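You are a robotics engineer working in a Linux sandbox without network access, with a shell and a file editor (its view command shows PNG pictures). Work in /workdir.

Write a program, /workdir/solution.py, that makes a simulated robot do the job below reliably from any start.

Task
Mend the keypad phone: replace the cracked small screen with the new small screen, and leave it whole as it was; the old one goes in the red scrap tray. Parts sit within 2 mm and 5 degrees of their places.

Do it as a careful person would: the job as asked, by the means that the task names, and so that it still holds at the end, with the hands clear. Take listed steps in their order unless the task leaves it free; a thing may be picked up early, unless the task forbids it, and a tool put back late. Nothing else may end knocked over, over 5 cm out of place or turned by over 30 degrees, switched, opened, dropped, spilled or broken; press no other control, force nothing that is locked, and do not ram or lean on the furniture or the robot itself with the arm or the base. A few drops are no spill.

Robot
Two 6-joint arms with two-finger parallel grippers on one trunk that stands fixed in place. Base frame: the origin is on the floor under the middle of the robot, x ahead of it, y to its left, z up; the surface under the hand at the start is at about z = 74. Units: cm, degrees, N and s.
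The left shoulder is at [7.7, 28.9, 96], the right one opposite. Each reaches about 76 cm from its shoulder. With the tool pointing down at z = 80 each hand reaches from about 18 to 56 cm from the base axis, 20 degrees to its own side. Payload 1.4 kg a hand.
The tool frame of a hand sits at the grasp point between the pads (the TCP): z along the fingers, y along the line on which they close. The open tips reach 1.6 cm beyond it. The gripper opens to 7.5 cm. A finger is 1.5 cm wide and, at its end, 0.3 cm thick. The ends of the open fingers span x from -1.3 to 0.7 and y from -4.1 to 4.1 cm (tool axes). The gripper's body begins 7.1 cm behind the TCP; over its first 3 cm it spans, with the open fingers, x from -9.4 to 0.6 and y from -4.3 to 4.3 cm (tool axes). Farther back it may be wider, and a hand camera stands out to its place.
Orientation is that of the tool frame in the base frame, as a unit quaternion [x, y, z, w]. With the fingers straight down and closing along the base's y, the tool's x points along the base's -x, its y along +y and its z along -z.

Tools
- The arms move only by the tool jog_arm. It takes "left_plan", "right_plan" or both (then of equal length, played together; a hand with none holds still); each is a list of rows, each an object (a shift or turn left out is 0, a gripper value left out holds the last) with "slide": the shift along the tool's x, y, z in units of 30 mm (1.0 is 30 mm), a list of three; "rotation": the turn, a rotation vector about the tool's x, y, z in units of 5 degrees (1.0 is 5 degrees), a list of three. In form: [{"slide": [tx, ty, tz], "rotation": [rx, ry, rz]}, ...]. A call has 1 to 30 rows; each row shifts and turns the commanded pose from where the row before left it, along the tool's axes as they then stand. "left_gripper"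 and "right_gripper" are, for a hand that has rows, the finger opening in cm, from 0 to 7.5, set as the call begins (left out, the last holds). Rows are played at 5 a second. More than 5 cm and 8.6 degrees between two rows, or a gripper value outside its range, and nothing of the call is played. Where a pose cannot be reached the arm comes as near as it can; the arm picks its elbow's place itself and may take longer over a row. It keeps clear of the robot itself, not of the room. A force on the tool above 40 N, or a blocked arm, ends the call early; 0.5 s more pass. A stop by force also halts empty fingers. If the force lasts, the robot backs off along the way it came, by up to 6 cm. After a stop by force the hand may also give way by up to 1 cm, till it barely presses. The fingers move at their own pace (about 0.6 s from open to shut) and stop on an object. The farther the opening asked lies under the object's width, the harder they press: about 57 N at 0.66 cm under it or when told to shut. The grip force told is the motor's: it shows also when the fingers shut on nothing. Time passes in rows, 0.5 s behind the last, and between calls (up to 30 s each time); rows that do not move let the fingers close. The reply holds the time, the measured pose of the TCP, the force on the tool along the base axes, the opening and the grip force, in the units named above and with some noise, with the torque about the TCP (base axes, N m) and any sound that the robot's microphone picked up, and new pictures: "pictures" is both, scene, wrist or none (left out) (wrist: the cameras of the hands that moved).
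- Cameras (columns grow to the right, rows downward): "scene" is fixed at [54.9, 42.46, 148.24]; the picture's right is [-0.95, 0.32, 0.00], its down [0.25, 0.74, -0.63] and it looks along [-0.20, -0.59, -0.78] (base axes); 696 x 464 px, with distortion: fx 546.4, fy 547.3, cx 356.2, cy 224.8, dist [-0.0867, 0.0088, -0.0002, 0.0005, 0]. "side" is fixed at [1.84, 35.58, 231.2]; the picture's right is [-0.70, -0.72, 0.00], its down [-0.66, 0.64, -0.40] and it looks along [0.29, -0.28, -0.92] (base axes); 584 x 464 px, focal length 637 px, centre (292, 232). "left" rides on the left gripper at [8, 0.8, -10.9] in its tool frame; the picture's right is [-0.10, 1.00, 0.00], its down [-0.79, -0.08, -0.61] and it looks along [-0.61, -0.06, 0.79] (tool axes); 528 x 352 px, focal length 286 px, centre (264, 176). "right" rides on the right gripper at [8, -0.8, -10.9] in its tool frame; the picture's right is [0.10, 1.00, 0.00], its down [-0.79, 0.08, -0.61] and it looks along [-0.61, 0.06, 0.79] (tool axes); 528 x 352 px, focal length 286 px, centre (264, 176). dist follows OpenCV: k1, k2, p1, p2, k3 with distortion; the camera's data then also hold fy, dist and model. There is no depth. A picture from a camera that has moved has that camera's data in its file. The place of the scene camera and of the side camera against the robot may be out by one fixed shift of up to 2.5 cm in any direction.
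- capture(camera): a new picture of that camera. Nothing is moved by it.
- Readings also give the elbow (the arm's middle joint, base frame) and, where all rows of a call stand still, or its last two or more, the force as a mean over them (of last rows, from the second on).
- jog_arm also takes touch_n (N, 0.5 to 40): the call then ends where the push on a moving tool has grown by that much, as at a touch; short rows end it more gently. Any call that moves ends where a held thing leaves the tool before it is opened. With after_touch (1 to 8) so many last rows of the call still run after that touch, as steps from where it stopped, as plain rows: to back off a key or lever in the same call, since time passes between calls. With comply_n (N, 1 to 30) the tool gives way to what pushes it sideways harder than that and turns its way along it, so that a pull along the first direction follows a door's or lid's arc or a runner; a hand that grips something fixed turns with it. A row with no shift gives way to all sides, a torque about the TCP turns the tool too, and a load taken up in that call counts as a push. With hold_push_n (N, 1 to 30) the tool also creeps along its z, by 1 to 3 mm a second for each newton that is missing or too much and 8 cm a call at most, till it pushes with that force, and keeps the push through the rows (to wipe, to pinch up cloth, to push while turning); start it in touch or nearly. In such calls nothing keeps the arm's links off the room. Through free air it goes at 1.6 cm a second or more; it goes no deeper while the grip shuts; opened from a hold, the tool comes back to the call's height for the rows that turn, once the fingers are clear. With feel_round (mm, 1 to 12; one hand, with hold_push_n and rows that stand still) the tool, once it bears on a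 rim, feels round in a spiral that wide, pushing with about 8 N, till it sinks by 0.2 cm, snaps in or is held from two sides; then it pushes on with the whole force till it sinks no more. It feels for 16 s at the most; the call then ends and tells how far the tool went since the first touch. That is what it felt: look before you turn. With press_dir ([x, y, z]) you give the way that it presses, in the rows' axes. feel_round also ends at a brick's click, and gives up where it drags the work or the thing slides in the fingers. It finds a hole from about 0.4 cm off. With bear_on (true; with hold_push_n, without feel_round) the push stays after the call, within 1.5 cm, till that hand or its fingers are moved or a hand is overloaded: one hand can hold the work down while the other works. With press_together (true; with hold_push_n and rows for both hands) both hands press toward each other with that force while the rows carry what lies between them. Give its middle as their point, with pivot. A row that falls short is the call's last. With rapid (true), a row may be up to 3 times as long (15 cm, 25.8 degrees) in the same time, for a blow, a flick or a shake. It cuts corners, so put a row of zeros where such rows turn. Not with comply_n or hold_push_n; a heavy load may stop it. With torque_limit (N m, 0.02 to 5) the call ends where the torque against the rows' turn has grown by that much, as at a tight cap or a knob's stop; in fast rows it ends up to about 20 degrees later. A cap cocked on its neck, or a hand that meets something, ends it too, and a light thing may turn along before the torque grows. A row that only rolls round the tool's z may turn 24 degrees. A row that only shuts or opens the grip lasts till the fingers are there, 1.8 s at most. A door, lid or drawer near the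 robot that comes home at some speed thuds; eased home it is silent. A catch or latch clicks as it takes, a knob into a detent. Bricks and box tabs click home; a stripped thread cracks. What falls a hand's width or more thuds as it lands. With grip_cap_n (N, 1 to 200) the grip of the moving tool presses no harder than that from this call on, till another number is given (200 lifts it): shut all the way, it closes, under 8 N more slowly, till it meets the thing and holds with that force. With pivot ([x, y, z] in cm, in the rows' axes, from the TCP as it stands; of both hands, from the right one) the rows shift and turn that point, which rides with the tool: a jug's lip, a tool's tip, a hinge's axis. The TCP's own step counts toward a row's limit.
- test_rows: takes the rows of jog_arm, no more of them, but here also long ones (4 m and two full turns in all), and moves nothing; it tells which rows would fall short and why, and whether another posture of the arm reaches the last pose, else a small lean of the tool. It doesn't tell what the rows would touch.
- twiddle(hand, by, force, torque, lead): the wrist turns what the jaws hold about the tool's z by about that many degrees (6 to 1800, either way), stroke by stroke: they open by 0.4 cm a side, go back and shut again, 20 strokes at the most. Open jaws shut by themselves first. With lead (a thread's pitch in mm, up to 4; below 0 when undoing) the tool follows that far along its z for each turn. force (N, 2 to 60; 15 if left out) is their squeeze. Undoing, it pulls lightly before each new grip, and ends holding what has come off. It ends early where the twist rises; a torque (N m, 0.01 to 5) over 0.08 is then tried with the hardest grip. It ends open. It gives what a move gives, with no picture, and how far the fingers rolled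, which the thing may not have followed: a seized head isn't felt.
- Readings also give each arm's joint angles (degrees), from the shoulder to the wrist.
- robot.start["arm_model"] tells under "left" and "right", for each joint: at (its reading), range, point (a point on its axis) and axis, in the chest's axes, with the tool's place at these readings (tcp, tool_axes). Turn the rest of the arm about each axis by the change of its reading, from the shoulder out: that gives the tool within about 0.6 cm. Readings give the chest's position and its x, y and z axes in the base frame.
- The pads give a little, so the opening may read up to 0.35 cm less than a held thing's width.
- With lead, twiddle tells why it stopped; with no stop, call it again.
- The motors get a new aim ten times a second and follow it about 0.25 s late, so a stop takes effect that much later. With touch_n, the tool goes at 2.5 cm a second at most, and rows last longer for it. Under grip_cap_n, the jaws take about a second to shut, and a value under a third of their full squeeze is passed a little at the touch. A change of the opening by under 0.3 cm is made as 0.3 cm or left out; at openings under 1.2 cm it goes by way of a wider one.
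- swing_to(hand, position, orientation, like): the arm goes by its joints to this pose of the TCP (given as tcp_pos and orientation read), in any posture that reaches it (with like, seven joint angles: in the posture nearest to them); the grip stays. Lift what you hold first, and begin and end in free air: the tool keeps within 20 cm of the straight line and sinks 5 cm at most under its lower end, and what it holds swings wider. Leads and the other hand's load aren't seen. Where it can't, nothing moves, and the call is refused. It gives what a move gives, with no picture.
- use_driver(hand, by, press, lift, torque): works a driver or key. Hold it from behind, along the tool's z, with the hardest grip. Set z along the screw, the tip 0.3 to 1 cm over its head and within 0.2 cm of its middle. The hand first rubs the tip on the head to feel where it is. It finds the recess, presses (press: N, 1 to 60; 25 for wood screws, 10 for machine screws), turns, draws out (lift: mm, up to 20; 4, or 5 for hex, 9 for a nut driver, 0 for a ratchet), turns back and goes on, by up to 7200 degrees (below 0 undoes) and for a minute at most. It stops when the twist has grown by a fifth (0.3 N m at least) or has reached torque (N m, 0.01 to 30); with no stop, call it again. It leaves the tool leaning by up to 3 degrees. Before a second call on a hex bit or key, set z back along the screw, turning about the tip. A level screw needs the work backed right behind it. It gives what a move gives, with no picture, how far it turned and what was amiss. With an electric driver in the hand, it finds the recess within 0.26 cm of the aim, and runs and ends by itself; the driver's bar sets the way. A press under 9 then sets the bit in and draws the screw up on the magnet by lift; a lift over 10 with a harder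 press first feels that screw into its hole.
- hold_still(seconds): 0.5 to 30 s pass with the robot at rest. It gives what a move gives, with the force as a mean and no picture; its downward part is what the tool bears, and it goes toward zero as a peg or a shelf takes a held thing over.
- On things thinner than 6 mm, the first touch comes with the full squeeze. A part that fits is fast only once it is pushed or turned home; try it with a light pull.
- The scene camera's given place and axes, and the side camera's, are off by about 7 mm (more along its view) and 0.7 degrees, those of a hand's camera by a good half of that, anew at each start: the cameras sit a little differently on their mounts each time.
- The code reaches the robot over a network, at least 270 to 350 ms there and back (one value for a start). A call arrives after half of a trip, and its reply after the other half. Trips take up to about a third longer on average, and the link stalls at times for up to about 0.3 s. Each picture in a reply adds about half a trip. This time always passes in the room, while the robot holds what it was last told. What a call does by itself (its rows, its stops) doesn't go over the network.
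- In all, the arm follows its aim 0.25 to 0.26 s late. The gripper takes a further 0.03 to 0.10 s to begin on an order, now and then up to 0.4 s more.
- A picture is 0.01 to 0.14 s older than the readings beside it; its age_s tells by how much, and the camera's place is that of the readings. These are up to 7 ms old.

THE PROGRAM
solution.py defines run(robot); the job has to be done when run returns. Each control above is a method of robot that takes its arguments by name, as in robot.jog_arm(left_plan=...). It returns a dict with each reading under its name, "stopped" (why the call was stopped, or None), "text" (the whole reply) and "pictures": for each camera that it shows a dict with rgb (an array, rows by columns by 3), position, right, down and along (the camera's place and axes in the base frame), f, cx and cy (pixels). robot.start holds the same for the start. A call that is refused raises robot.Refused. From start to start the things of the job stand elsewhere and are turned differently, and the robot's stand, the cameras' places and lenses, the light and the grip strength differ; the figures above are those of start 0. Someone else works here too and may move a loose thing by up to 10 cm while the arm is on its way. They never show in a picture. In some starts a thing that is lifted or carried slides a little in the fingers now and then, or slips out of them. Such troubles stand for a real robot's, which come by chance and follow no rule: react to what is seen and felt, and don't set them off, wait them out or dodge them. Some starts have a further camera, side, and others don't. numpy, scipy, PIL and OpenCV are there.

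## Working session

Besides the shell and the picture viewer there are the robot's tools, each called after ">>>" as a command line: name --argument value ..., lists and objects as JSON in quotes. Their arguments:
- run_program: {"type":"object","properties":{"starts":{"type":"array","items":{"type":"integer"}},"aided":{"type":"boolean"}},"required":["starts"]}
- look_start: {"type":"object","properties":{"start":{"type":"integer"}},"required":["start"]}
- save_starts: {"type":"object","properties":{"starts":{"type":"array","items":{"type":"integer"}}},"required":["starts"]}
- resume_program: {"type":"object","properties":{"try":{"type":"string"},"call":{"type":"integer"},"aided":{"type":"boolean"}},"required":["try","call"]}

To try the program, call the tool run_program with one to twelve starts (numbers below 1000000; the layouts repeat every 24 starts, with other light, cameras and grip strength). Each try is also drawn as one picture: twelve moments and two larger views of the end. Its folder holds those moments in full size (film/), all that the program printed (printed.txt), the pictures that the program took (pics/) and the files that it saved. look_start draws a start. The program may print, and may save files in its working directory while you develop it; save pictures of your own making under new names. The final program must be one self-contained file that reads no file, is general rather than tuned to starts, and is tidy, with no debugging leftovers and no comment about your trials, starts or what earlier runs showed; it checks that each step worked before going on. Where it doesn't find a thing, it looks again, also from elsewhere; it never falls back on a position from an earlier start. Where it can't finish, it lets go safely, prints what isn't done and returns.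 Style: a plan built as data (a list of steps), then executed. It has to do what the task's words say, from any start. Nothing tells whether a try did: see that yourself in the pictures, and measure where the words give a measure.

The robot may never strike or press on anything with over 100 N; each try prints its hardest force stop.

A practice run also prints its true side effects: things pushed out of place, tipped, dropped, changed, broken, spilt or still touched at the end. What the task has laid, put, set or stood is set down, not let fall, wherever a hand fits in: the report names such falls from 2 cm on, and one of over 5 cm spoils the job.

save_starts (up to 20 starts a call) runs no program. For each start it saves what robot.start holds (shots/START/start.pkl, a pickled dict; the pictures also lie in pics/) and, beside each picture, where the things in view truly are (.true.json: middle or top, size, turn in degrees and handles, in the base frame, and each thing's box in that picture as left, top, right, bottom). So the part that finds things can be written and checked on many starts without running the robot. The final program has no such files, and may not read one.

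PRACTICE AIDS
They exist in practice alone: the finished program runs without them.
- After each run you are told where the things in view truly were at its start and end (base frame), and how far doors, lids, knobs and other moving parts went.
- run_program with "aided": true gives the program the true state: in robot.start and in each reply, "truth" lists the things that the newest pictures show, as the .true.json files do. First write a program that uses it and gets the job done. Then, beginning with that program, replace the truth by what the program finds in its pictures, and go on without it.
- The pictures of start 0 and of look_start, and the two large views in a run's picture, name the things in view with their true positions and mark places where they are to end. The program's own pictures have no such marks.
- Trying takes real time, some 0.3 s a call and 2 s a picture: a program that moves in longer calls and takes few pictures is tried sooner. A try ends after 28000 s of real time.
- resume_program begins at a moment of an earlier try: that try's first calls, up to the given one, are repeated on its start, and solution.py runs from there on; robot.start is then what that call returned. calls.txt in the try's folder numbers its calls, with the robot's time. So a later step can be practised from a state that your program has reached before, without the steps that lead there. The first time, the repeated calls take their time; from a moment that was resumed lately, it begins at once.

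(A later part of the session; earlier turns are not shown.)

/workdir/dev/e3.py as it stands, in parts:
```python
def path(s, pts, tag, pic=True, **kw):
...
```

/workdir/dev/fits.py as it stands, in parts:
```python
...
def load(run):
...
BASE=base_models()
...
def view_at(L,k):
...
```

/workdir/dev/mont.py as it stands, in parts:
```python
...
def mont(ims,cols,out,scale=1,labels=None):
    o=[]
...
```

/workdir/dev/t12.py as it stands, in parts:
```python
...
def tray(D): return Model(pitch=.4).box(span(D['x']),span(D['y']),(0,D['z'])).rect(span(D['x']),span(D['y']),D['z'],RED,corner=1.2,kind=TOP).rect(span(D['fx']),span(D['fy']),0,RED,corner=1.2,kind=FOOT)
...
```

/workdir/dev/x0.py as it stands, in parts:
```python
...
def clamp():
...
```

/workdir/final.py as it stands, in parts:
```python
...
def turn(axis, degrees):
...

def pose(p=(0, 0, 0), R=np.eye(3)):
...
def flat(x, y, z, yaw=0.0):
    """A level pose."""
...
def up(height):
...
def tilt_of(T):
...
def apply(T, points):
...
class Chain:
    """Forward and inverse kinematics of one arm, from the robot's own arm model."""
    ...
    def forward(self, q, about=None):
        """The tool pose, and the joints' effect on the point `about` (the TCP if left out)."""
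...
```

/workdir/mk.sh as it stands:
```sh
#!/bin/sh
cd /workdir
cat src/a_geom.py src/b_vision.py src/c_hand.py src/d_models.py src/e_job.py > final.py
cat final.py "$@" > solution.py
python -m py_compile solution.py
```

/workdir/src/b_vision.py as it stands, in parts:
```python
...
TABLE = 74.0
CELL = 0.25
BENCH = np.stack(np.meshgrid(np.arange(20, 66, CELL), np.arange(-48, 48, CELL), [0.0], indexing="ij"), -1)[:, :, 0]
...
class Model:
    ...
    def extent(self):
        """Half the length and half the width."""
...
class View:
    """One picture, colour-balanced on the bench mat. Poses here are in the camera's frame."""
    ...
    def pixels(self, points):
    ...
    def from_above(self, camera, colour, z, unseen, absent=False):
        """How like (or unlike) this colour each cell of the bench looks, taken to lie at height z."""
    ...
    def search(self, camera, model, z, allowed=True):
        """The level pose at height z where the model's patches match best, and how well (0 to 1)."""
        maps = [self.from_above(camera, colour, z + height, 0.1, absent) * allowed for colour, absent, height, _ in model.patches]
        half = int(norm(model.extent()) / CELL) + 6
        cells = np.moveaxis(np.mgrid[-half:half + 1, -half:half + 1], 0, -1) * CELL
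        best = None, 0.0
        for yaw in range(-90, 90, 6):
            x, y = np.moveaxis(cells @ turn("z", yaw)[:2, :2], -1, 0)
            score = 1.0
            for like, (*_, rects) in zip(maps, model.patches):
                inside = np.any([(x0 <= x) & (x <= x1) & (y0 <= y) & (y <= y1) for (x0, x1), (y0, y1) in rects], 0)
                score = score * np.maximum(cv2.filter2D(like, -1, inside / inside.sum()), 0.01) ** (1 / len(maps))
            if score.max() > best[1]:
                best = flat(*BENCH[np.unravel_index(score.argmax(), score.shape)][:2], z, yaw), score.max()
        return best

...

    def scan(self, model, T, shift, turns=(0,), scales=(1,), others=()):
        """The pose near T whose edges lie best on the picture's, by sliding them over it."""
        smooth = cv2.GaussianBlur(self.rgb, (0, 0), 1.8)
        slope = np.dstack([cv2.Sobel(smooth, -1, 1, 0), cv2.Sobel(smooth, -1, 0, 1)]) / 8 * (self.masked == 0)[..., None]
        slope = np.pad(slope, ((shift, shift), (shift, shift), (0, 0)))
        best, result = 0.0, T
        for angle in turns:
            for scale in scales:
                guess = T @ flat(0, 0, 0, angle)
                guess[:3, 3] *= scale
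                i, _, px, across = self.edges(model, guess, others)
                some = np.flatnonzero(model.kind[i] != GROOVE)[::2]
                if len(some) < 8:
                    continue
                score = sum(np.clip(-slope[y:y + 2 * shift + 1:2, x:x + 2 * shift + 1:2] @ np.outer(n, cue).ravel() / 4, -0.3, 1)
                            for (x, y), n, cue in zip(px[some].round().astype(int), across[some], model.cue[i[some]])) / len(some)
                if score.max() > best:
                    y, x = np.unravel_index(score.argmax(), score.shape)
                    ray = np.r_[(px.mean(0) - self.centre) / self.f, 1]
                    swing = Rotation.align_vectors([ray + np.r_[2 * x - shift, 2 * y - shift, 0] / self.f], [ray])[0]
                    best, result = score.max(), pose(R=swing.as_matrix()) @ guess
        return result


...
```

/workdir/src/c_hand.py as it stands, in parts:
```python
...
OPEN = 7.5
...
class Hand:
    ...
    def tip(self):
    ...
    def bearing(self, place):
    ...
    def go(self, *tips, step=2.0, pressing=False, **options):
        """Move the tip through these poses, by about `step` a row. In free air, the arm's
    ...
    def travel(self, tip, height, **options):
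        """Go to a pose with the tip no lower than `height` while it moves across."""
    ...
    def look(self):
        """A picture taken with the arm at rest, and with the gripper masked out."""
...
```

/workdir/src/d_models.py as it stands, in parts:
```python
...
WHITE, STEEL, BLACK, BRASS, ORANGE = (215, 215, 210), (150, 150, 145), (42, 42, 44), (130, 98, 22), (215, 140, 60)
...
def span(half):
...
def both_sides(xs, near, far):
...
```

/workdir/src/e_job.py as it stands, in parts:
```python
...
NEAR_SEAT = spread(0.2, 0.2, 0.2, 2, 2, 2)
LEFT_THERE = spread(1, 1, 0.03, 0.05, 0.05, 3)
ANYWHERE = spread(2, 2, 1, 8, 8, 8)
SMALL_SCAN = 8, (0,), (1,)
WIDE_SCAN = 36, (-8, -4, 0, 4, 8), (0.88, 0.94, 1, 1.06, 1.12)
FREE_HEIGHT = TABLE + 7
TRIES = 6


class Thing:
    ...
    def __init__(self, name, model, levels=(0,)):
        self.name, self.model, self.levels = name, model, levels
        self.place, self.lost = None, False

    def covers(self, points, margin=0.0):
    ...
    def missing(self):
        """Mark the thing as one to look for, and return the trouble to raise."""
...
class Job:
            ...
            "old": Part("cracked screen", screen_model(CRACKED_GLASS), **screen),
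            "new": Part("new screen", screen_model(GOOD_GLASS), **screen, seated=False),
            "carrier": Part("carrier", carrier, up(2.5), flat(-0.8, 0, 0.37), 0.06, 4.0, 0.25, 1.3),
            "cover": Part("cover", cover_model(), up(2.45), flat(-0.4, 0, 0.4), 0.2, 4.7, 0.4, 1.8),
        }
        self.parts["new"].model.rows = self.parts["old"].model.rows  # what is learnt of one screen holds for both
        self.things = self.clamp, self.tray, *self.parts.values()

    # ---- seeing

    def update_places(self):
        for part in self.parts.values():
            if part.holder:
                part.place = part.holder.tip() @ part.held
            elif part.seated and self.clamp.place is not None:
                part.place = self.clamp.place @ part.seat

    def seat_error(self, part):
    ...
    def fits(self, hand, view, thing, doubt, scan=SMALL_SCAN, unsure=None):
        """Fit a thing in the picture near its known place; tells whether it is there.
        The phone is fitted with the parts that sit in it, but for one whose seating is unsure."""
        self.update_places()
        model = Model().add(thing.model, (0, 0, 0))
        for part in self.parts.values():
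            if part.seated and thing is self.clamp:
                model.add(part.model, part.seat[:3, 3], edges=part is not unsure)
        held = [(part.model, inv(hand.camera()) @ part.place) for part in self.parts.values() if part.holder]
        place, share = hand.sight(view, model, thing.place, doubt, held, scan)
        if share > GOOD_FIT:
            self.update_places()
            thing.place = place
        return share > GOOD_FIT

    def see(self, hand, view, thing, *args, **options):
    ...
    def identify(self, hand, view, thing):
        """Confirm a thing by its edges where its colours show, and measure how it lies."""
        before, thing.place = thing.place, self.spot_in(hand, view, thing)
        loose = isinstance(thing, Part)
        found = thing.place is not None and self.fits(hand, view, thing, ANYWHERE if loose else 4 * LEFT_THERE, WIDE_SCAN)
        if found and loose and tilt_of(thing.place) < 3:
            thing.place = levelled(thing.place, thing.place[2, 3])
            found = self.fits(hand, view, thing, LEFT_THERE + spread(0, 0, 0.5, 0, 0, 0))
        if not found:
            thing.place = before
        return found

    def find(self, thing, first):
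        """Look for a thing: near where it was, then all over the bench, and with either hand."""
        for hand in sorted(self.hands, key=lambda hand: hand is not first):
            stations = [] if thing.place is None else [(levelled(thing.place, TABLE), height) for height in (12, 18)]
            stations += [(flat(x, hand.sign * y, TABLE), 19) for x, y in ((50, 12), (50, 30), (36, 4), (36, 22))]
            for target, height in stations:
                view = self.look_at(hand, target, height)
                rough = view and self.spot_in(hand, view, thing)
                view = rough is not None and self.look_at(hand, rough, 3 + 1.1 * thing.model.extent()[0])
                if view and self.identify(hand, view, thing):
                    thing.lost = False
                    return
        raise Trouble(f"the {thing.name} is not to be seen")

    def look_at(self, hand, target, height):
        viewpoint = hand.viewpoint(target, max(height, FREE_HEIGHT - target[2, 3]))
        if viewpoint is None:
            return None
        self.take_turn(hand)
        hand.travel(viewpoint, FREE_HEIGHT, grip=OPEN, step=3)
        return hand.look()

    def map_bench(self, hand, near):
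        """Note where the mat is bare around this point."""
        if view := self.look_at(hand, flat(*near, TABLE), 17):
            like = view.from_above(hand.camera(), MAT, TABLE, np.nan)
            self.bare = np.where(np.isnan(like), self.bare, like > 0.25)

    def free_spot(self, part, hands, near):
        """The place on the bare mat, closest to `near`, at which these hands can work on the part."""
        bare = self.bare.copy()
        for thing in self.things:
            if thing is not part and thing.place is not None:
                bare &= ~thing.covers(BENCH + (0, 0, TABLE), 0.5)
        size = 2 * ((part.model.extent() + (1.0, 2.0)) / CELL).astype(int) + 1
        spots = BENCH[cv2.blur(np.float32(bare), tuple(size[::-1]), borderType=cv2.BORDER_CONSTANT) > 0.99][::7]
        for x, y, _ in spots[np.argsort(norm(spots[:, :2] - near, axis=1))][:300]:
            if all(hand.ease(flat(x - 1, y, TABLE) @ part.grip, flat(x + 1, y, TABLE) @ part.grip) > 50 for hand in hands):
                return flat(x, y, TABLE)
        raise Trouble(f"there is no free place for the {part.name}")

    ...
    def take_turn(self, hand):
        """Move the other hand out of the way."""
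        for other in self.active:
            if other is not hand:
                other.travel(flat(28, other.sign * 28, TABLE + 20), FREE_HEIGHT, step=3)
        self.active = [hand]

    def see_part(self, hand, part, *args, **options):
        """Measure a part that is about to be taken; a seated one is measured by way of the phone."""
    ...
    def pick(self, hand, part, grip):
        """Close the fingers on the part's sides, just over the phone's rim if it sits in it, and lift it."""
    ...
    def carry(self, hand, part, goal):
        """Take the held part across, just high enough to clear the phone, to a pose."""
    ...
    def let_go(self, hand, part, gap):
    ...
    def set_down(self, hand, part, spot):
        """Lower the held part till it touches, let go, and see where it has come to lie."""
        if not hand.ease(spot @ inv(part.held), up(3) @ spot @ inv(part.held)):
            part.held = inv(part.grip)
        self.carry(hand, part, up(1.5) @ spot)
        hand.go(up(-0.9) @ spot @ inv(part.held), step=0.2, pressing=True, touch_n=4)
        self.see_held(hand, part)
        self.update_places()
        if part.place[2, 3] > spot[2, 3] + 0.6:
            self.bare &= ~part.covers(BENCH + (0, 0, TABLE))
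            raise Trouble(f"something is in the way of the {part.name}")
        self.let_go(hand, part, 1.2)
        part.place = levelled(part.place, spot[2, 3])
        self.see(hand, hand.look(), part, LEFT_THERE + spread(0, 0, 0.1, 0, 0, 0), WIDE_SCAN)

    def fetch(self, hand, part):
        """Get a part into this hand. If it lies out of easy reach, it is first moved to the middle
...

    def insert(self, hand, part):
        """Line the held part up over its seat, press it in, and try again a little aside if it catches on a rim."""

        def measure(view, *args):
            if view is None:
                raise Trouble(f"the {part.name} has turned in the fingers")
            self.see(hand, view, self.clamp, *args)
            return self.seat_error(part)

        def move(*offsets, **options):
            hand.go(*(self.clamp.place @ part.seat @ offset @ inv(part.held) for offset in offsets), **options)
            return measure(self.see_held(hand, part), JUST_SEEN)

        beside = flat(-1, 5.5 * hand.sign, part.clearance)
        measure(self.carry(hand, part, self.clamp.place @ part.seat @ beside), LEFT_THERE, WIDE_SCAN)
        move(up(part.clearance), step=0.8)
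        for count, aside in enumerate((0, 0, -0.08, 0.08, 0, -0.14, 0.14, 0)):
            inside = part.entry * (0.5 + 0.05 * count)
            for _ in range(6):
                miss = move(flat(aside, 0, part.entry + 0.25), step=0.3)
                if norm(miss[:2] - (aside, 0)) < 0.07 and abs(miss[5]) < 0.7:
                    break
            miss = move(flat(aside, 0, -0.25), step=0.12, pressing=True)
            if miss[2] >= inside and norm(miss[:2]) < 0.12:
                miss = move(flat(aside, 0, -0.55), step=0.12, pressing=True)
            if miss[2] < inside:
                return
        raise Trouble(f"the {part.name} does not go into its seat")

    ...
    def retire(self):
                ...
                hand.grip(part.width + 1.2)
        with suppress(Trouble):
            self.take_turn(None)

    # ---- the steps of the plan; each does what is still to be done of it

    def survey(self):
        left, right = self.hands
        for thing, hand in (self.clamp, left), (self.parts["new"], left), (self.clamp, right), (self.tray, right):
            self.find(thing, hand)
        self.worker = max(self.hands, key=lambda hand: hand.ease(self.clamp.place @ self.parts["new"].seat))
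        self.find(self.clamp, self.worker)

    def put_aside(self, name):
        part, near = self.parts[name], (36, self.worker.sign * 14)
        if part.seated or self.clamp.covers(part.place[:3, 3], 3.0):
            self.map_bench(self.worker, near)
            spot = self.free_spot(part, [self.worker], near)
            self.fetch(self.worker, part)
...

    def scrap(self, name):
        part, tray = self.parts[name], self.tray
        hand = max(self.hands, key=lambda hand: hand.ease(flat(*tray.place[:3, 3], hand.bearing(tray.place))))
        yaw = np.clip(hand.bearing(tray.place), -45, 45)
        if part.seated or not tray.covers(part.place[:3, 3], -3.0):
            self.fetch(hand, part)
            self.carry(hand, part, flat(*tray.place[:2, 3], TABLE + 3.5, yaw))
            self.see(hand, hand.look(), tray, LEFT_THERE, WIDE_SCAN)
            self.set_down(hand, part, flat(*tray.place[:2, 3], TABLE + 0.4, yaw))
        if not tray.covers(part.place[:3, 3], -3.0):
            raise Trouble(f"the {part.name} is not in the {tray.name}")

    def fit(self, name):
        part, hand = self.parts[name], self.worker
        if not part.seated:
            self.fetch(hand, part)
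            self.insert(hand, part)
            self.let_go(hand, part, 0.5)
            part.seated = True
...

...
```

View /workdir/pics/a.png

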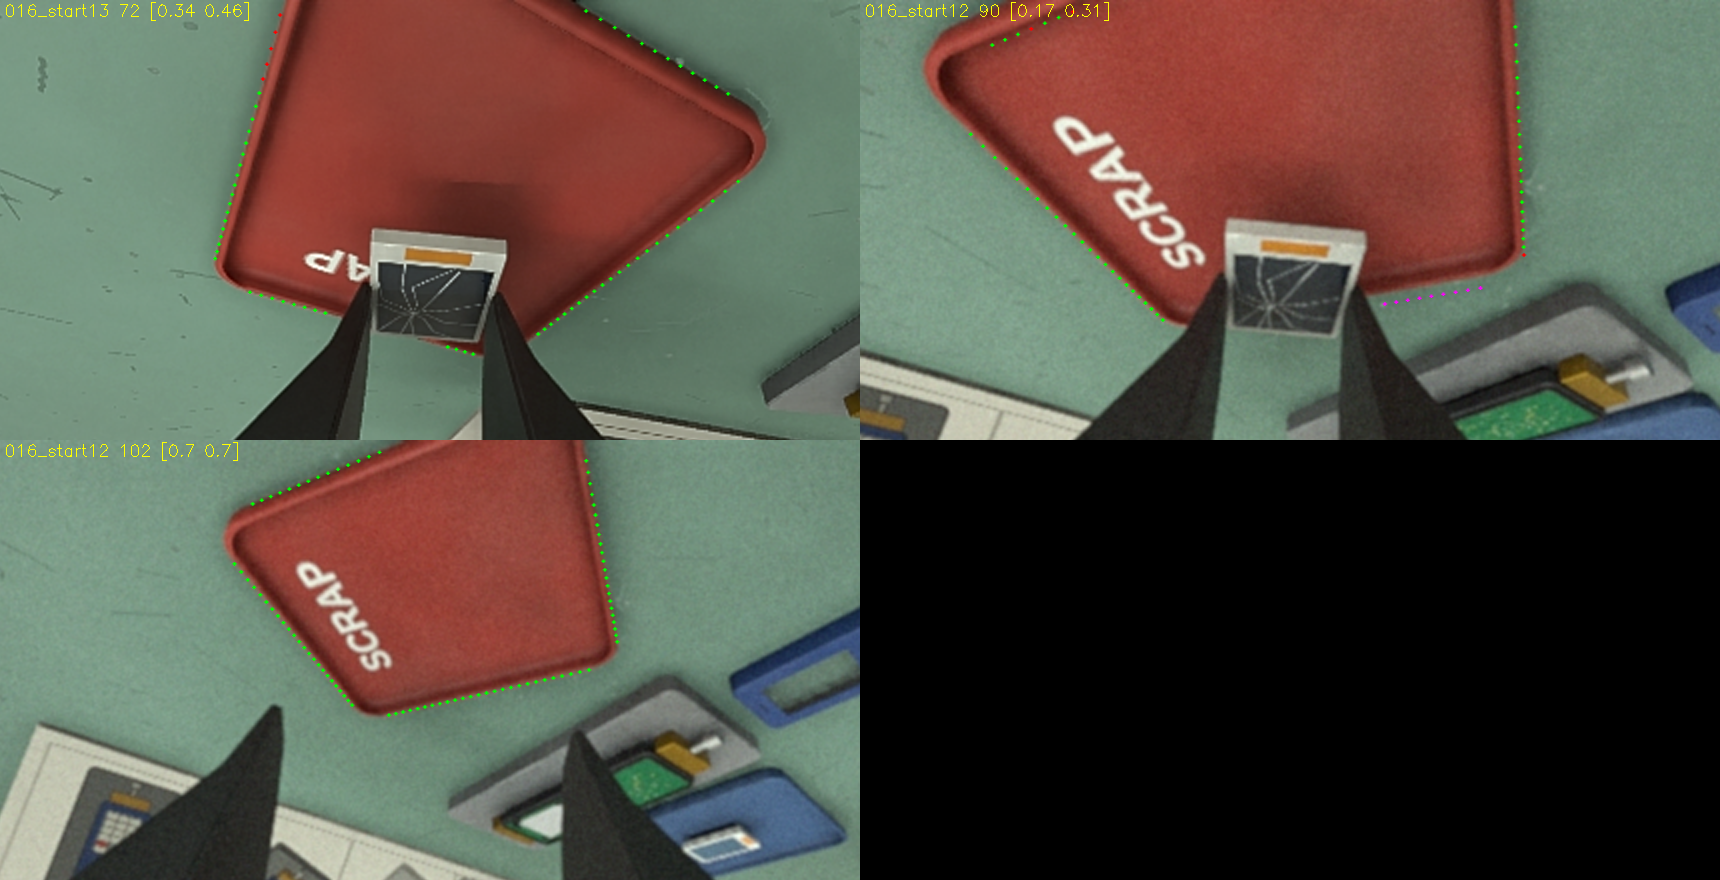

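```bash
cd /workdir; nproc; cat > dev/evalsearch.py <<'EOF'
import sys,time,glob,os
os.environ['OMP_NUM_THREADS']='1';os.environ['OPENBLAS_NUM_THREADS']='1'
sys.path.insert(0,'dev')
import fits
from fits import *
from multiprocessing import Pool
cv2.setNumThreads(1)
st=pickle.load(open('shots/0/start.pkl','rb'));CH={s:Chain(st,s) for s in('left','right')}
def cam(L,k):
    l=L[k-1];s=l['kw']['camera'];z=l['st'][s]
    return pose(z['errors'][6:])@CH[s].forward(z['q']+z['errors'][:6])[0]@z['mount']
KEY={'cover':'blue phone cover','carrier':'steel carrier','new screen':'new small','cracked screen':'cracked'}
def job(run):
    L=load(run);tr={};out=[]
    for k,l in enumerate(L,1):
        for t in l['r'].get('truth',[]):
            if 'centre' in t: tr[t['name']]=t
        if l['call']!='capture' or k<20: continue
        C=cam(L,k)
        if C[2,3]<93.5: continue
        v=view_at(L,k)
        for name,key in KEY.items():
            t=[t for n,t in tr.items() if n.startswith(key)]
            if not t: continue
            t=t[0];c=np.array(t['centre']);m=BASE[name]
            hidden=name!='cover' and any(n.startswith(('blue phone','steel')) and not n.startswith(key) and norm(np.array(u['centre'])[:2]-c[:2])<3.5 and u['centre'][2]>c[2] for n,u in tr.items())
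            if hidden: continue
            T=flat(*c,t['yaw']+90);e=m.extent()
            px=v.pixels(apply(inv(C)@T,np.array([[a*e[0],b*e[1],0] for a in(-1,0,1) for b in(-1,0,1)]))).round().astype(int)
            vis=np.mean([0<=x<528 and 0<=y<352 and not v.masked[y,x] for x,y in px])
            P,s=max((v.search(C,m,74+lev) for lev in(0,1.2,2.5,3.5)),key=lambda h:h[1])
            out.append((run,k,name,vis,s,norm(P[:2,3]-c[:2]),norm(C[:3,3]-c)))
    return out
if __name__=='__main__':
    runs=[os.path.basename(r) for p in sys.argv[1:] for r in sorted(glob.glob('runs/'+p))]
    with Pool(os.cpu_count()) as p: R=sum(p.map(job,runs),[])
    pickle.dump(R,open('/tmp/evs.pkl','wb'))
    for name in KEY:
        full=[r for r in R if r[2]==name and r[3]==1]
        ok=[r[4] for r in full if r[5]<5]; wrong=[r[4] for r in R if r[2]==name and r[5]>=5]
        print(name,'in view',len(full),'right',len(ok),'scores',np.percentile(ok,[0,10,50]).round(2),'| wrong',len(wrong),np.percentile(wrong or [0],[50,90,100]).round(2))
EOF
time python dev/evalsearch.py '015_*' '016_*'
```

```text
2
cover in view 57 right 57 scores [0.49 0.59 0.67] | wrong 65 [0.5  0.61 0.65]
carrier in view 29 right 16 scores [0.19 0.2  0.21] | wrong 53 [0.17 0.21 0.25]
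new screen in view 45 right 39 scores [0.26 0.31 0.41] | wrong 68 [0.33 0.46 0.65]
cracked screen in view 69 right 49 scores [0.27 0.38 0.57] | wrong 26 [0.3  0.5  0.53]
real	5m59.897s
user	11m25.785s
sys	0m0.729s
```

```bash
cd /workdir; cat > dev/evs2.py <<'EOF'
import sys
sys.path.insert(0,'dev')
from evalsearch import *
R=pickle.load(open('/tmp/evs.pkl','rb'))
name=sys.argv[1]
cases=[r for r in R if r[2]==name and r[3]==1]+[r for r in R if r[2]==name and r[3]==0][::3]
D=[];cur=None
for run,k,_,vis,*_ in sorted(cases):
    if cur!=run: L=load(run);cur=run
    tr={}
    for l in L[:k]:
        for t in l['r'].get('truth',[]):
            if 'centre' in t: tr[t['name']]=t
    t=[t for n,t in tr.items() if n.startswith(KEY[name])][0]
    D.append((run,k,vis,view_at(L,k),cam(L,k),np.array(t['centre']),tr))
pickle.dump([(a,b,c,v.__dict__,e,f,g) for a,b,c,v,e,f,g in D],open('/tmp/cases_%s.pkl'%name.split()[0],'wb'));print(len(D))
EOF
python dev/evs2.py carrier; python dev/evs2.py "new screen"; python dev/evs2.py "cracked screen"
cat > dev/evs3.py <<'EOF'
import sys
sys.path.insert(0,'dev')
from evalsearch import *
def cases(n):
    D=pickle.load(open('/tmp/cases_%s.pkl'%n,'rb'));out=[]
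    for a,b,c,d,e,f,g in D:
        v=View.__new__(View);v.__dict__=d;out.append((a,b,c,v,e,f,g))
    return out
def search(self,camera,model,z,grow,allowed=True):
    maps=[self.from_above(camera,colour,z+height,0.1,absent)*allowed for colour,absent,height,_ in model.patches]
    maps=[cv2.dilate(m,np.ones((3,3))) if grow(p) else m for m,p in zip(maps,model.patches)]
    half=int(norm(model.extent())/CELL)+6
    cells=np.moveaxis(np.mgrid[-half:half+1,-half:half+1],0,-1)*CELL
    best=0
    for yaw in range(-42,43,6):
        x,y=np.moveaxis(cells@turn("z",yaw)[:2,:2],-1,0);score=1.0
        for like,(*_,rects) in zip(maps,model.patches):
            inside=np.any([(x0<=x)&(x<=x1)&(y0<=y)&(y<=y1) for (x0,x1),(y0,y1) in rects],0)
            score=score*np.maximum(cv2.filter2D(like,-1,inside/inside.sum()),0.01)**(1/len(maps))
        best=np.maximum(best,score)
    return best
def evaluate(D,model,grow,label,twin=None):
    T,F=[],[]
    for run,k,vis,v,C,c,tr in D:
        S=np.max([search(v,C,model,74+l,grow) for l in(0,2.5)],0)
        near=norm(BENCH[...,:2]-c[:2],axis=-1)<5.5
        far=~near
        if twin:
            t=[t for n,t in tr.items() if n.startswith(twin)]
            if t: far&=norm(BENCH[...,:2]-t[0]['centre'][:2],axis=-1)>6.5
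        if vis==1: T.append((S[near].max(),S[far].max()))
        F.append(S[far].max())
    T=np.array(T)
    print(label,'right %d/%d'%((T[:,0]>T[:,1]).sum(),len(T)),'true',np.percentile(T[:,0],[0,10,50]).round(2),'false',np.percentile(F,[50,90,100]).round(2),'ratio',np.percentile(T[:,0]/T[:,1],[0,10,50]).round(2),flush=True)
if __name__=='__main__':
    D=cases('carrier');m=BASE['carrier']
    thin=lambda p: np.ptp(p[3],axis=2).min()<0.7
    evaluate(D,m,lambda p:False,'plain')
    evaluate(D,m,thin,'thin')
    m.patches.append((STEEL,True,.57,(((1,4.3),span(1.0)),)))
    evaluate(D,m,thin,'thin+window')
    m.patches.append((STEEL,True,.3,both_sides(span(5),2.8,3.3)))
    evaluate(D,m,thin,'thin+window+beside')
EOF
time python dev/evs3.py
```

```text
39
56
71
plain right 18/29 true [0.1  0.11 0.2 ] false [0.14 0.17 0.2 ] ratio [0.78 0.82 1.33]
thin right 19/29 true [0.11 0.11 0.37] false [0.17 0.22 0.26] ratio [0.78 0.81 1.81]
thin+window right 19/29 true [0.15 0.15 0.44] false [0.22 0.27 0.3 ] ratio [0.76 0.81 1.82]
thin+window+beside right 19/29 true [0.18 0.19 0.49] false [0.27 0.32 0.35] ratio [0.81 0.83 1.73]
real	1m47.092s
user	1m42.926s
sys	0m3.733s
```

```bash
cd /workdir; cat > /tmp/t.py <<'EOF'
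import sys
sys.path.insert(0,'dev')
from evs3 import *
D=cases('carrier');m=BASE['carrier']
thin=lambda p: np.ptp(p[3],axis=2).min()<0.7
ims=[];lab=[]
for run,k,vis,v,C,c,tr in D:
    if vis<1: continue
    S=search(v,C,m,74,thin);near=norm(BENCH[...,:2]-c[:2],axis=-1)<5.5
    print(run,k,c,round(S[near].max(),2),round(norm(C[:3,3]-c)),end=' | ')
    if S[near].max()<.3:
        x,y=v.pixels(apply(inv(C),c)).astype(int);im=np.pad(np.clip(v.rgb,0,255).astype(np.uint8),((60,60),(60,60),(0,0)))[y:y+120,x:x+120];ims.append(im);lab.append('%s %d'%(run,k))
mont(ims,5,'pics/a.png',3,lab)
EOF
python /tmp/t.py
```

```text
015_start2 44 [51.  -6.  76.9] 0.13 45 | 015_start2 82 [35.2 -7.7 74.4] 0.45 37 | 015_start23 43 [51.   4.  76.9] 0.11 46 | 015_start3 42 [51.  -6.  76.9] 0.15 44 | 015_start4 47 [51.   9.  76.9] 0.11 44 | 015_start5 43 [51.   4.  76.9] 0.12 46 | 015_start5 193 [51.   4.  76.9] 0.56 25 | 015_start5 195 [51.   4.  76.9] 0.58 25 | 015_start6 88 [34.8  7.2 74.4] 0.6 31 | 016_start10 43 [51.   9.  76.9] 0.18 44 | 016_start10 182 [51.   9.  76.9] 0.16 38 | 016_start11 42 [51.  -6.  76.9] 0.11 45 | 016_start11 146 [ 46.9 -25.5  75.4] 0.4 33 | 016_start11 150 [ 46.9 -25.5  75.4] 0.4 34 | 016_start11 157 [ 46.9 -25.5  75.4] 0.42 33 | 016_start11 161 [ 46.9 -25.5  75.4] 0.4 34 | 016_start11 168 [ 46.9 -25.5  75.4] 0.43 33 | 016_start11 172 [ 46.9 -25.5  75.4] 0.4 34 | 016_start11 179 [ 46.9 -25.5  75.4] 0.39 33 | 016_start11 183 [ 46.9 -25.5  75.4] 0.39 34 | 016_start11 190 [ 46.9 -25.5  75.4] 0.42 33 | 016_start11 194 [ 46.9 -25.5  75.4] 0.41 34 | 016_start12 61 [35.  -9.9 74.4] 0.34 39 | 016_start13 42 [51.  -6.  76.9] 0.12 46 | 016_start13 106 [35.6 -8.  74.4] 0.37 38 | 016_start23 43 [51.   4.  76.9] 0.11 47 | 016_start7 43 [51.   4.  76.9] 0.1 47 | 016_start8 42 [51.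  -6.  76.9] 0.11 45 | 016_start9 43 [51.   4.  76.9] 0.11 47 | 
```

View /workdir/pics/a.png

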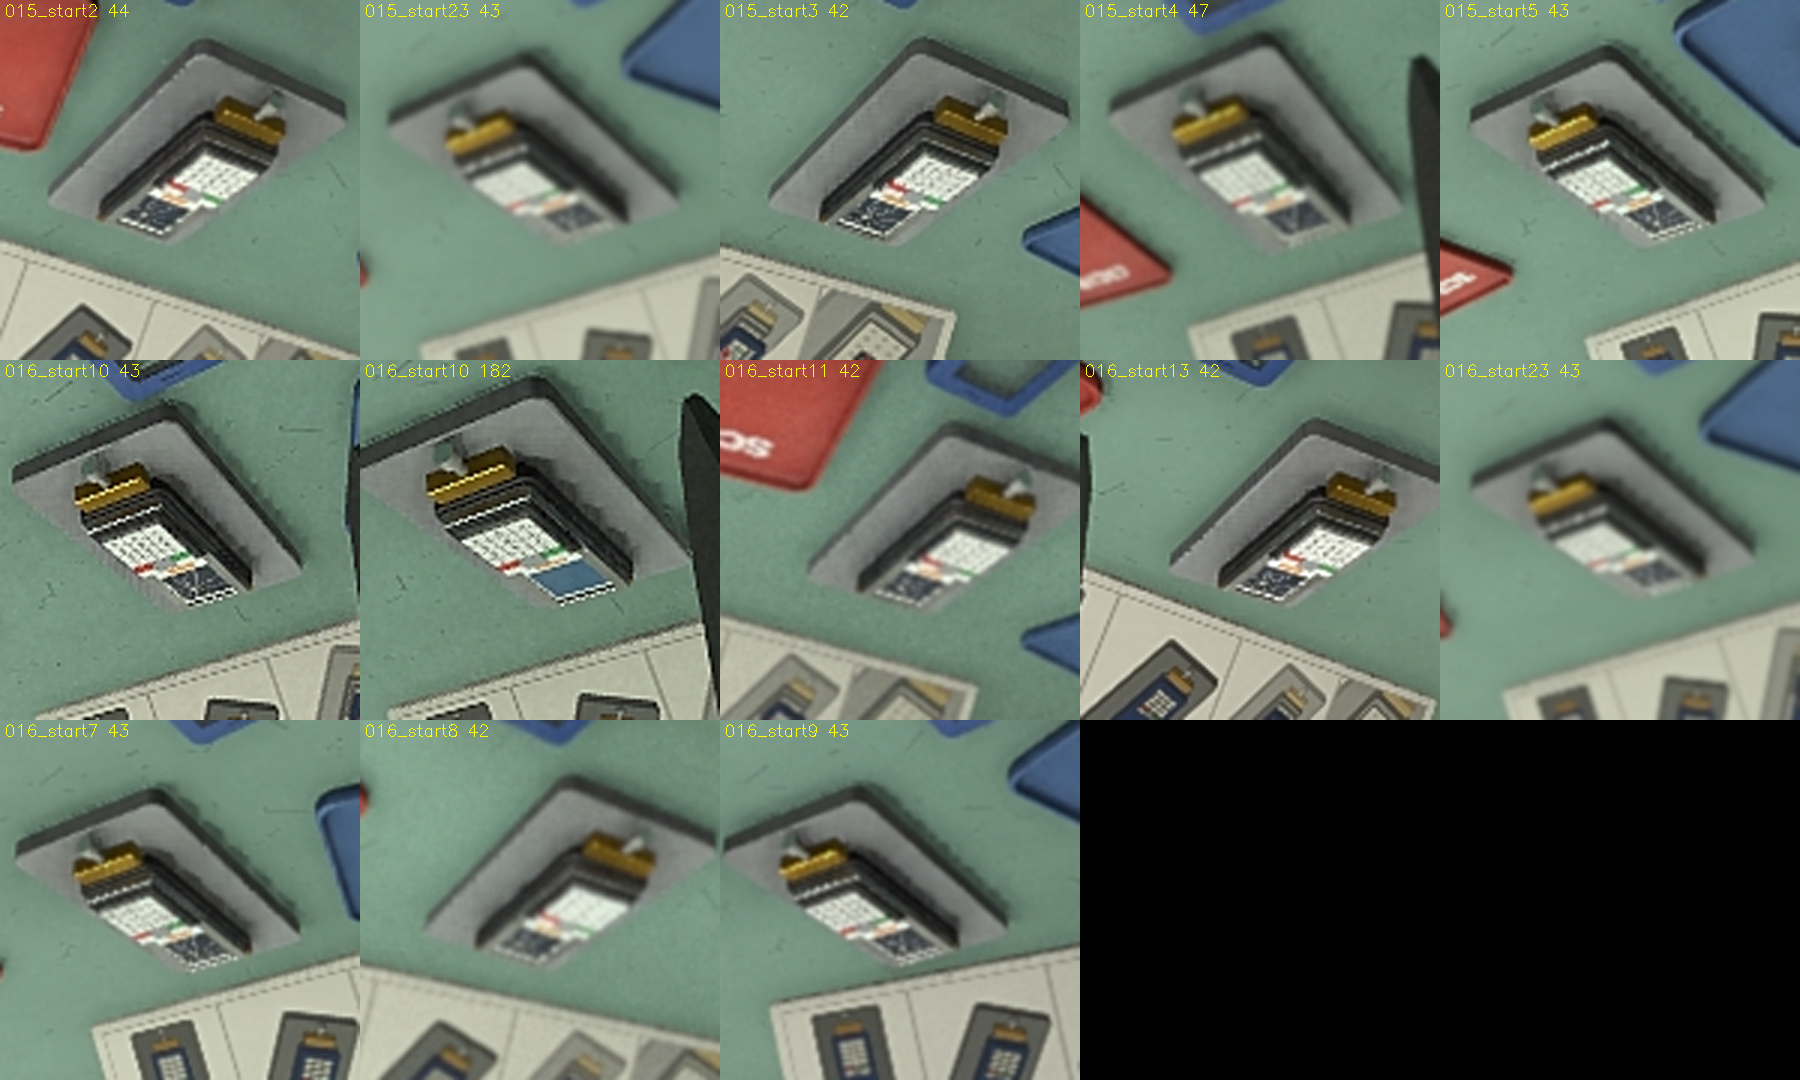

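```bash
cd /workdir; cat > /tmp/t.py <<'EOF'
import sys
sys.path.insert(0,'dev')
from evs3 import *
n,name,twin=(('new','new screen','cracked'),('cracked','cracked screen','new small'))[int(sys.argv[1])]
D=[d for d in cases(n) if d[2]<1 or norm(d[4][:3,3]-d[5])<40];m=BASE[name]
for lim in 0,.58,.7: evaluate(D,m,lambda p: np.ptp(p[3],axis=2).min()<lim,'%s %s'%(n,lim),twin)
EOF
python /tmp/t.py 0 & python /tmp/t.py 1; wait
```

```text
new 0 right 21/24 true [0.34 0.36 0.49] false [0.22 0.38 0.53] ratio [0.98 1.   2.04]
cracked 0 right 45/50 true [0.19 0.42 0.56] false [0.24 0.5  0.61] ratio [0.4  1.01 2.07]
new 0.58 right 19/24 true [0.39 0.41 0.55] false [0.24 0.44 0.63] ratio [0.93 0.98 2.16]
new 0.7 right 19/24 true [0.4  0.43 0.58] false [0.28 0.47 0.66] ratio [0.97 0.98 1.98]
cracked 0.58 right 44/50 true [0.22 0.48 0.66] false [0.28 0.57 0.67] ratio [0.42 0.99 1.92]
cracked 0.7 right 42/50 true [0.24 0.52 0.68] false [0.3  0.62 0.72] ratio [0.42 0.96 1.68]
```

```bash
cd /workdir; python - <<'EOF'
import pickle,numpy as np
L=pickle.load(open('/workdir/runs/016_start11/log.pkl','rb'))
for k in 151,153:
    r=L[k-1]['r'];print(r['right_tcp_pos'],r['right_joint angles'],r['right_elbow'],r['left_tcp_pos'],r['left_elbow'],[t for t in r['text'].split('\n') if 'reach' in t],len(L[k-1]['kw']['right_plan']))
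EOF
```

```text
[25.03, -13.38, 94.54] [40.1, -17.2, 0.0, 127.8, 44.8, 88.6, 1.0] [1.59, -33.71, 121.2] [28.01, 29.94, 96.8] [-5.09, 30.2, 118.89] [] 10
[22.88, -23.73, 94.71] [19.4, -35.5, 0.0, 137.3, 53.3, 89.7, 2.8] [-6.59, -34.4, 117.49] [28.01, 29.94, 96.8] [-5.09, 30.2, 118.89] ["right hand out of reach, approached as far as the arm can: row 6 (row 6: the arm would meet the robot's body; short by 2.3 cm and 5.0 degrees)"] 7
```

```bash
cd /workdir; python - <<'EOF'
def sub(path, a, b):
    s=open(path).read()
    assert s.count(a)==1, (path, a, s.count(a))
    open(path,'w').write(s.replace(a,b))
V,H,J='src/b_vision.py','src/c_hand.py','src/e_job.py'
sub(V,'''        maps = [self.from_above(camera, colour, z + height, 0.1, absent) * allowed for colour, absent, height, _ in model.patches]
''','''        maps = []
        for colour, absent, height, rects in model.patches:
            like = self.from_above(camera, colour, z + height, 0.1, absent) * allowed
            maps.append(cv2.dilate(like, np.ones((3, 3))) if np.ptp(rects, axis=2).min() < 0.58 else like)  # leeway for thin patches
''')
sub(V,'def scan(self, model, T, shift, turns=(0,), scales=(1,), others=()):','def scan(self, model, T, shift, turns=((0, 0, 0),), scales=(1,), others=()):')
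sub(V,'''        for angle in turns:
            for scale in scales:
                guess = T @ flat(0, 0, 0, angle)
''','''        for angles in turns:
            for scale in scales:
                guess = T @ pose(R=turn("xyz", angles))
''')
sub(J,'''SMALL_SCAN = 8, (0,), (1,)
WIDE_SCAN = 36, (-8, -4, 0, 4, 8), (0.88, 0.94, 1, 1.06, 1.12)
''','''YAWS, SCALES = (-8, -4, 0, 4, 8), (0.88, 0.94, 1, 1.06, 1.12)
SMALL_SCAN = 8, [(0, 0, 0)], [1]
WIDE_SCAN = 36, [(0, 0, yaw) for yaw in YAWS], SCALES
TILT_SCAN = 36, [(*lean, yaw) for lean in ((0, 0), (-15, 0), (15, 0), (0, -12), (0, 12)) for yaw in YAWS], SCALES
''')
sub(J,'self.place, self.lost = None, False','self.place, self.seen_by, self.lost = None, None, False')
sub(J,'''            thing.place = place
        return''','''            thing.place, thing.seen_by = place, hand
        return''')
sub(J,'self.fits(hand, view, thing, ANYWHERE if loose else 4 * LEFT_THERE, WIDE_SCAN)','self.fits(hand, view, thing, *((ANYWHERE, TILT_SCAN) if loose else (4 * LEFT_THERE, WIDE_SCAN)))')
sub(J,'((50, 12), (50, 30), (36, 4), (36, 22))','((50, 12), (50, 30), (37, 4), (39, 22))')
sub(J,'''    def look_at(self, hand, target, height):
''','''    def locate(self, hand, thing):
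        """Each arm's readings err in their own way, so a hand has to have seen for itself what it works on."""
        if thing.seen_by is not hand:
            self.find(thing, hand)

    def look_at(self, hand, target, height, opening=OPEN):
        """A picture from this height over the target, or from as near there as the arm gets."""
''')
sub(J,'''        hand.travel(viewpoint, FREE_HEIGHT, grip=OPEN, step=3)
''','''        with suppress(Trouble):
            hand.travel(viewpoint, FREE_HEIGHT, grip=opening)
''')
sub(J,'self.look_at(hand, flat(*near, TABLE), 17)','self.look_at(hand, flat(*near, TABLE), 17, opening=1.5)')
sub(J,'FREE_HEIGHT, step=3)\n        self.active','FREE_HEIGHT)\n        self.active')
sub(J,'''        self.take_turn(hand)
        opening = part.width + 1.1
        hand.travel(up(3.5) @ part.place @ grip, FREE_HEIGHT, grip=opening, step=3)
        self.see_part(hand, part, LEFT_THERE, WIDE_SCAN)
''','''        self.locate(hand, self.clamp if part.seated else part)
        self.update_places()
        self.take_turn(hand)
        opening = part.width + 1.1
        hand.travel(up(3.5) @ part.place @ grip, FREE_HEIGHT, grip=opening)
        self.see_part(hand, part, LEFT_THERE + NEAR_SEAT * (tilt_of(part.place) > 2), WIDE_SCAN)
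''')
sub(J,'''        self.let_go(hand, part, 1.2)
''','''        hand.go(up(0.15) @ hand.tip())
        self.let_go(hand, part, 1.0)
''')
s=open(J).read()
a=s.index('        self.update_places()\n        if hand.ease(part.place @ part.grip) < 32');b=s.index('    def insert(')
s=s[:a]+'''
        def ease(way):
            helper, grip = way
            return min(helper.ease(part.place @ grip, up(3.5) @ part.place @ grip), AT_EASE)

        self.update_places()
        ways = [(helper, part.grip @ pose(R=turn("y", lean))) for lean in (0, 20, -15) for helper in self.hands_from(hand)]
        helper, grip = (self.worker, part.grip) if part.seated else max(ways, key=ease)
        if helper is not hand or not np.allclose(grip, part.grip):
            near = (36, 0) if helper is not hand else (36, hand.sign * 12)
            self.map_bench(helper, near)
            spot = self.free_spot(part, [hand, helper], near)
            self.pick(helper, part, grip)
            self.set_down(helper, part, spot)
        self.pick(hand, part, part.grip)

'''+s[b:]
a=s.index('    def survey(');b=s.index('    def put_aside(')
s=s[:a]+'''    def survey(self):
        ease = {}
        for hand, thing in zip(self.hands, (self.parts["new"], self.tray)):
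            self.find(self.clamp, hand)
            ease[hand] = hand.ease(self.clamp.place @ self.parts["new"].seat)
            self.find(thing, hand)
        self.worker = max(ease, key=ease.get)

'''+s[b:]
open(J,'w').write(s)
sub(J,'FREE_HEIGHT = TABLE + 7\n','FREE_HEIGHT = TABLE + 7\nAT_EASE = 50  # degrees of elbow bend\n')
sub(J,'for hand in sorted(self.hands, key=lambda hand: hand is not first):','for hand in self.hands_from(first):')
sub(J,'''    # ---- seeing
''','''    def hands_from(self, first):
        return sorted(self.hands, key=lambda hand: hand is not first)

    # ---- seeing
''')
sub(J,'@ part.grip) > 50 for hand','@ part.grip) > AT_EASE + 10 for hand')
sub(J,'''        hand = max(self.hands, key=lambda hand: hand.ease(flat(*tray.place[:3, 3], hand.bearing(tray.place))))
        yaw = np.clip(hand.bearing(tray.place), -45, 45)
        if part.seated or not tray.covers(part.place[:3, 3], -3.0):
            self.fetch(hand, part)
            self.carry(hand, part, flat(*tray.place[:2, 3], TABLE + 3.5, yaw))
            self.see(hand, hand.look(), tray, LEFT_THERE, WIDE_SCAN)
            self.set_down(hand, part, flat(*tray.place[:2, 3], TABLE + 0.4, yaw))
''','''
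        def over_tray(hand, height):
            return flat(*tray.place[:2, 3], TABLE + height, np.clip(hand.bearing(tray.place), -45, 45))

        if part.seated or not tray.covers(part.place[:3, 3], -3.0):
            hand = max(self.hands_from(self.worker), key=lambda hand: min(hand.ease(over_tray(hand, 3.5)), AT_EASE))
            self.locate(hand, tray)
            self.fetch(hand, part)
            view = self.carry(hand, part, over_tray(hand, 3.5)) or hand.look()
            if not (self.fits(hand, view, tray, LEFT_THERE, WIDE_SCAN) or self.identify(hand, view, tray)):
                raise tray.missing()
            self.set_down(hand, part, over_tray(hand, 0.4))
''')
sub(J,'''        if not part.seated:
            self.fetch(hand, part)
            self.insert''','''        if not part.seated:
            self.locate(hand, self.clamp)
            self.fetch(hand, part)
            self.insert''')
sub(J,'''        if part.seated or self.clamp.covers(part.place[:3, 3], 3.0):
''','''        if part.seated or self.clamp.covers(part.place[:3, 3], 3.0):
            self.locate(self.worker, self.clamp)
''')
sub(J,'TRIES = 6','TRIES = 8')
EOF
./mk.sh dev/spy.py; grep -n "step=" src/e_job.py src/c_hand.py | cut -c1-170
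```

```text
src/e_job.py:206:        hand.go(up(1.2) @ part.place @ grip, step=0.6)
src/e_job.py:209:            hand.go(part.place @ grip, step=0.4)
src/e_job.py:222:        hand.go(up(part.clearance) @ hand.tip(), step=0.4)
src/e_job.py:234:        hand.go(up(1.0) @ hand.tip(), up(3.5) @ hand.tip(), step=0.8)
src/e_job.py:241:        hand.go(up(-0.9) @ spot @ inv(part.held), step=0.2, pressing=True, touch_n=4)
src/e_job.py:286:        move(up(part.clearance), step=0.8)
src/e_job.py:290:                miss = move(flat(aside, 0, part.entry + 0.25), step=0.3)
src/e_job.py:293:            miss = move(flat(aside, 0, -0.25), step=0.12, pressing=True)
src/e_job.py:295:                miss = move(flat(aside, 0, -0.55), step=0.12, pressing=True)
src/e_job.py:390:            hand.go(up(lift) @ self.clamp.place @ bridge, step=0.4)
src/e_job.py:397:            hand.go(up(lift) @ self.clamp.place @ bridge, step=0.6)
src/c_hand.py:108:    def go(self, *tips, step=2.0, pressing=False, **options):
```

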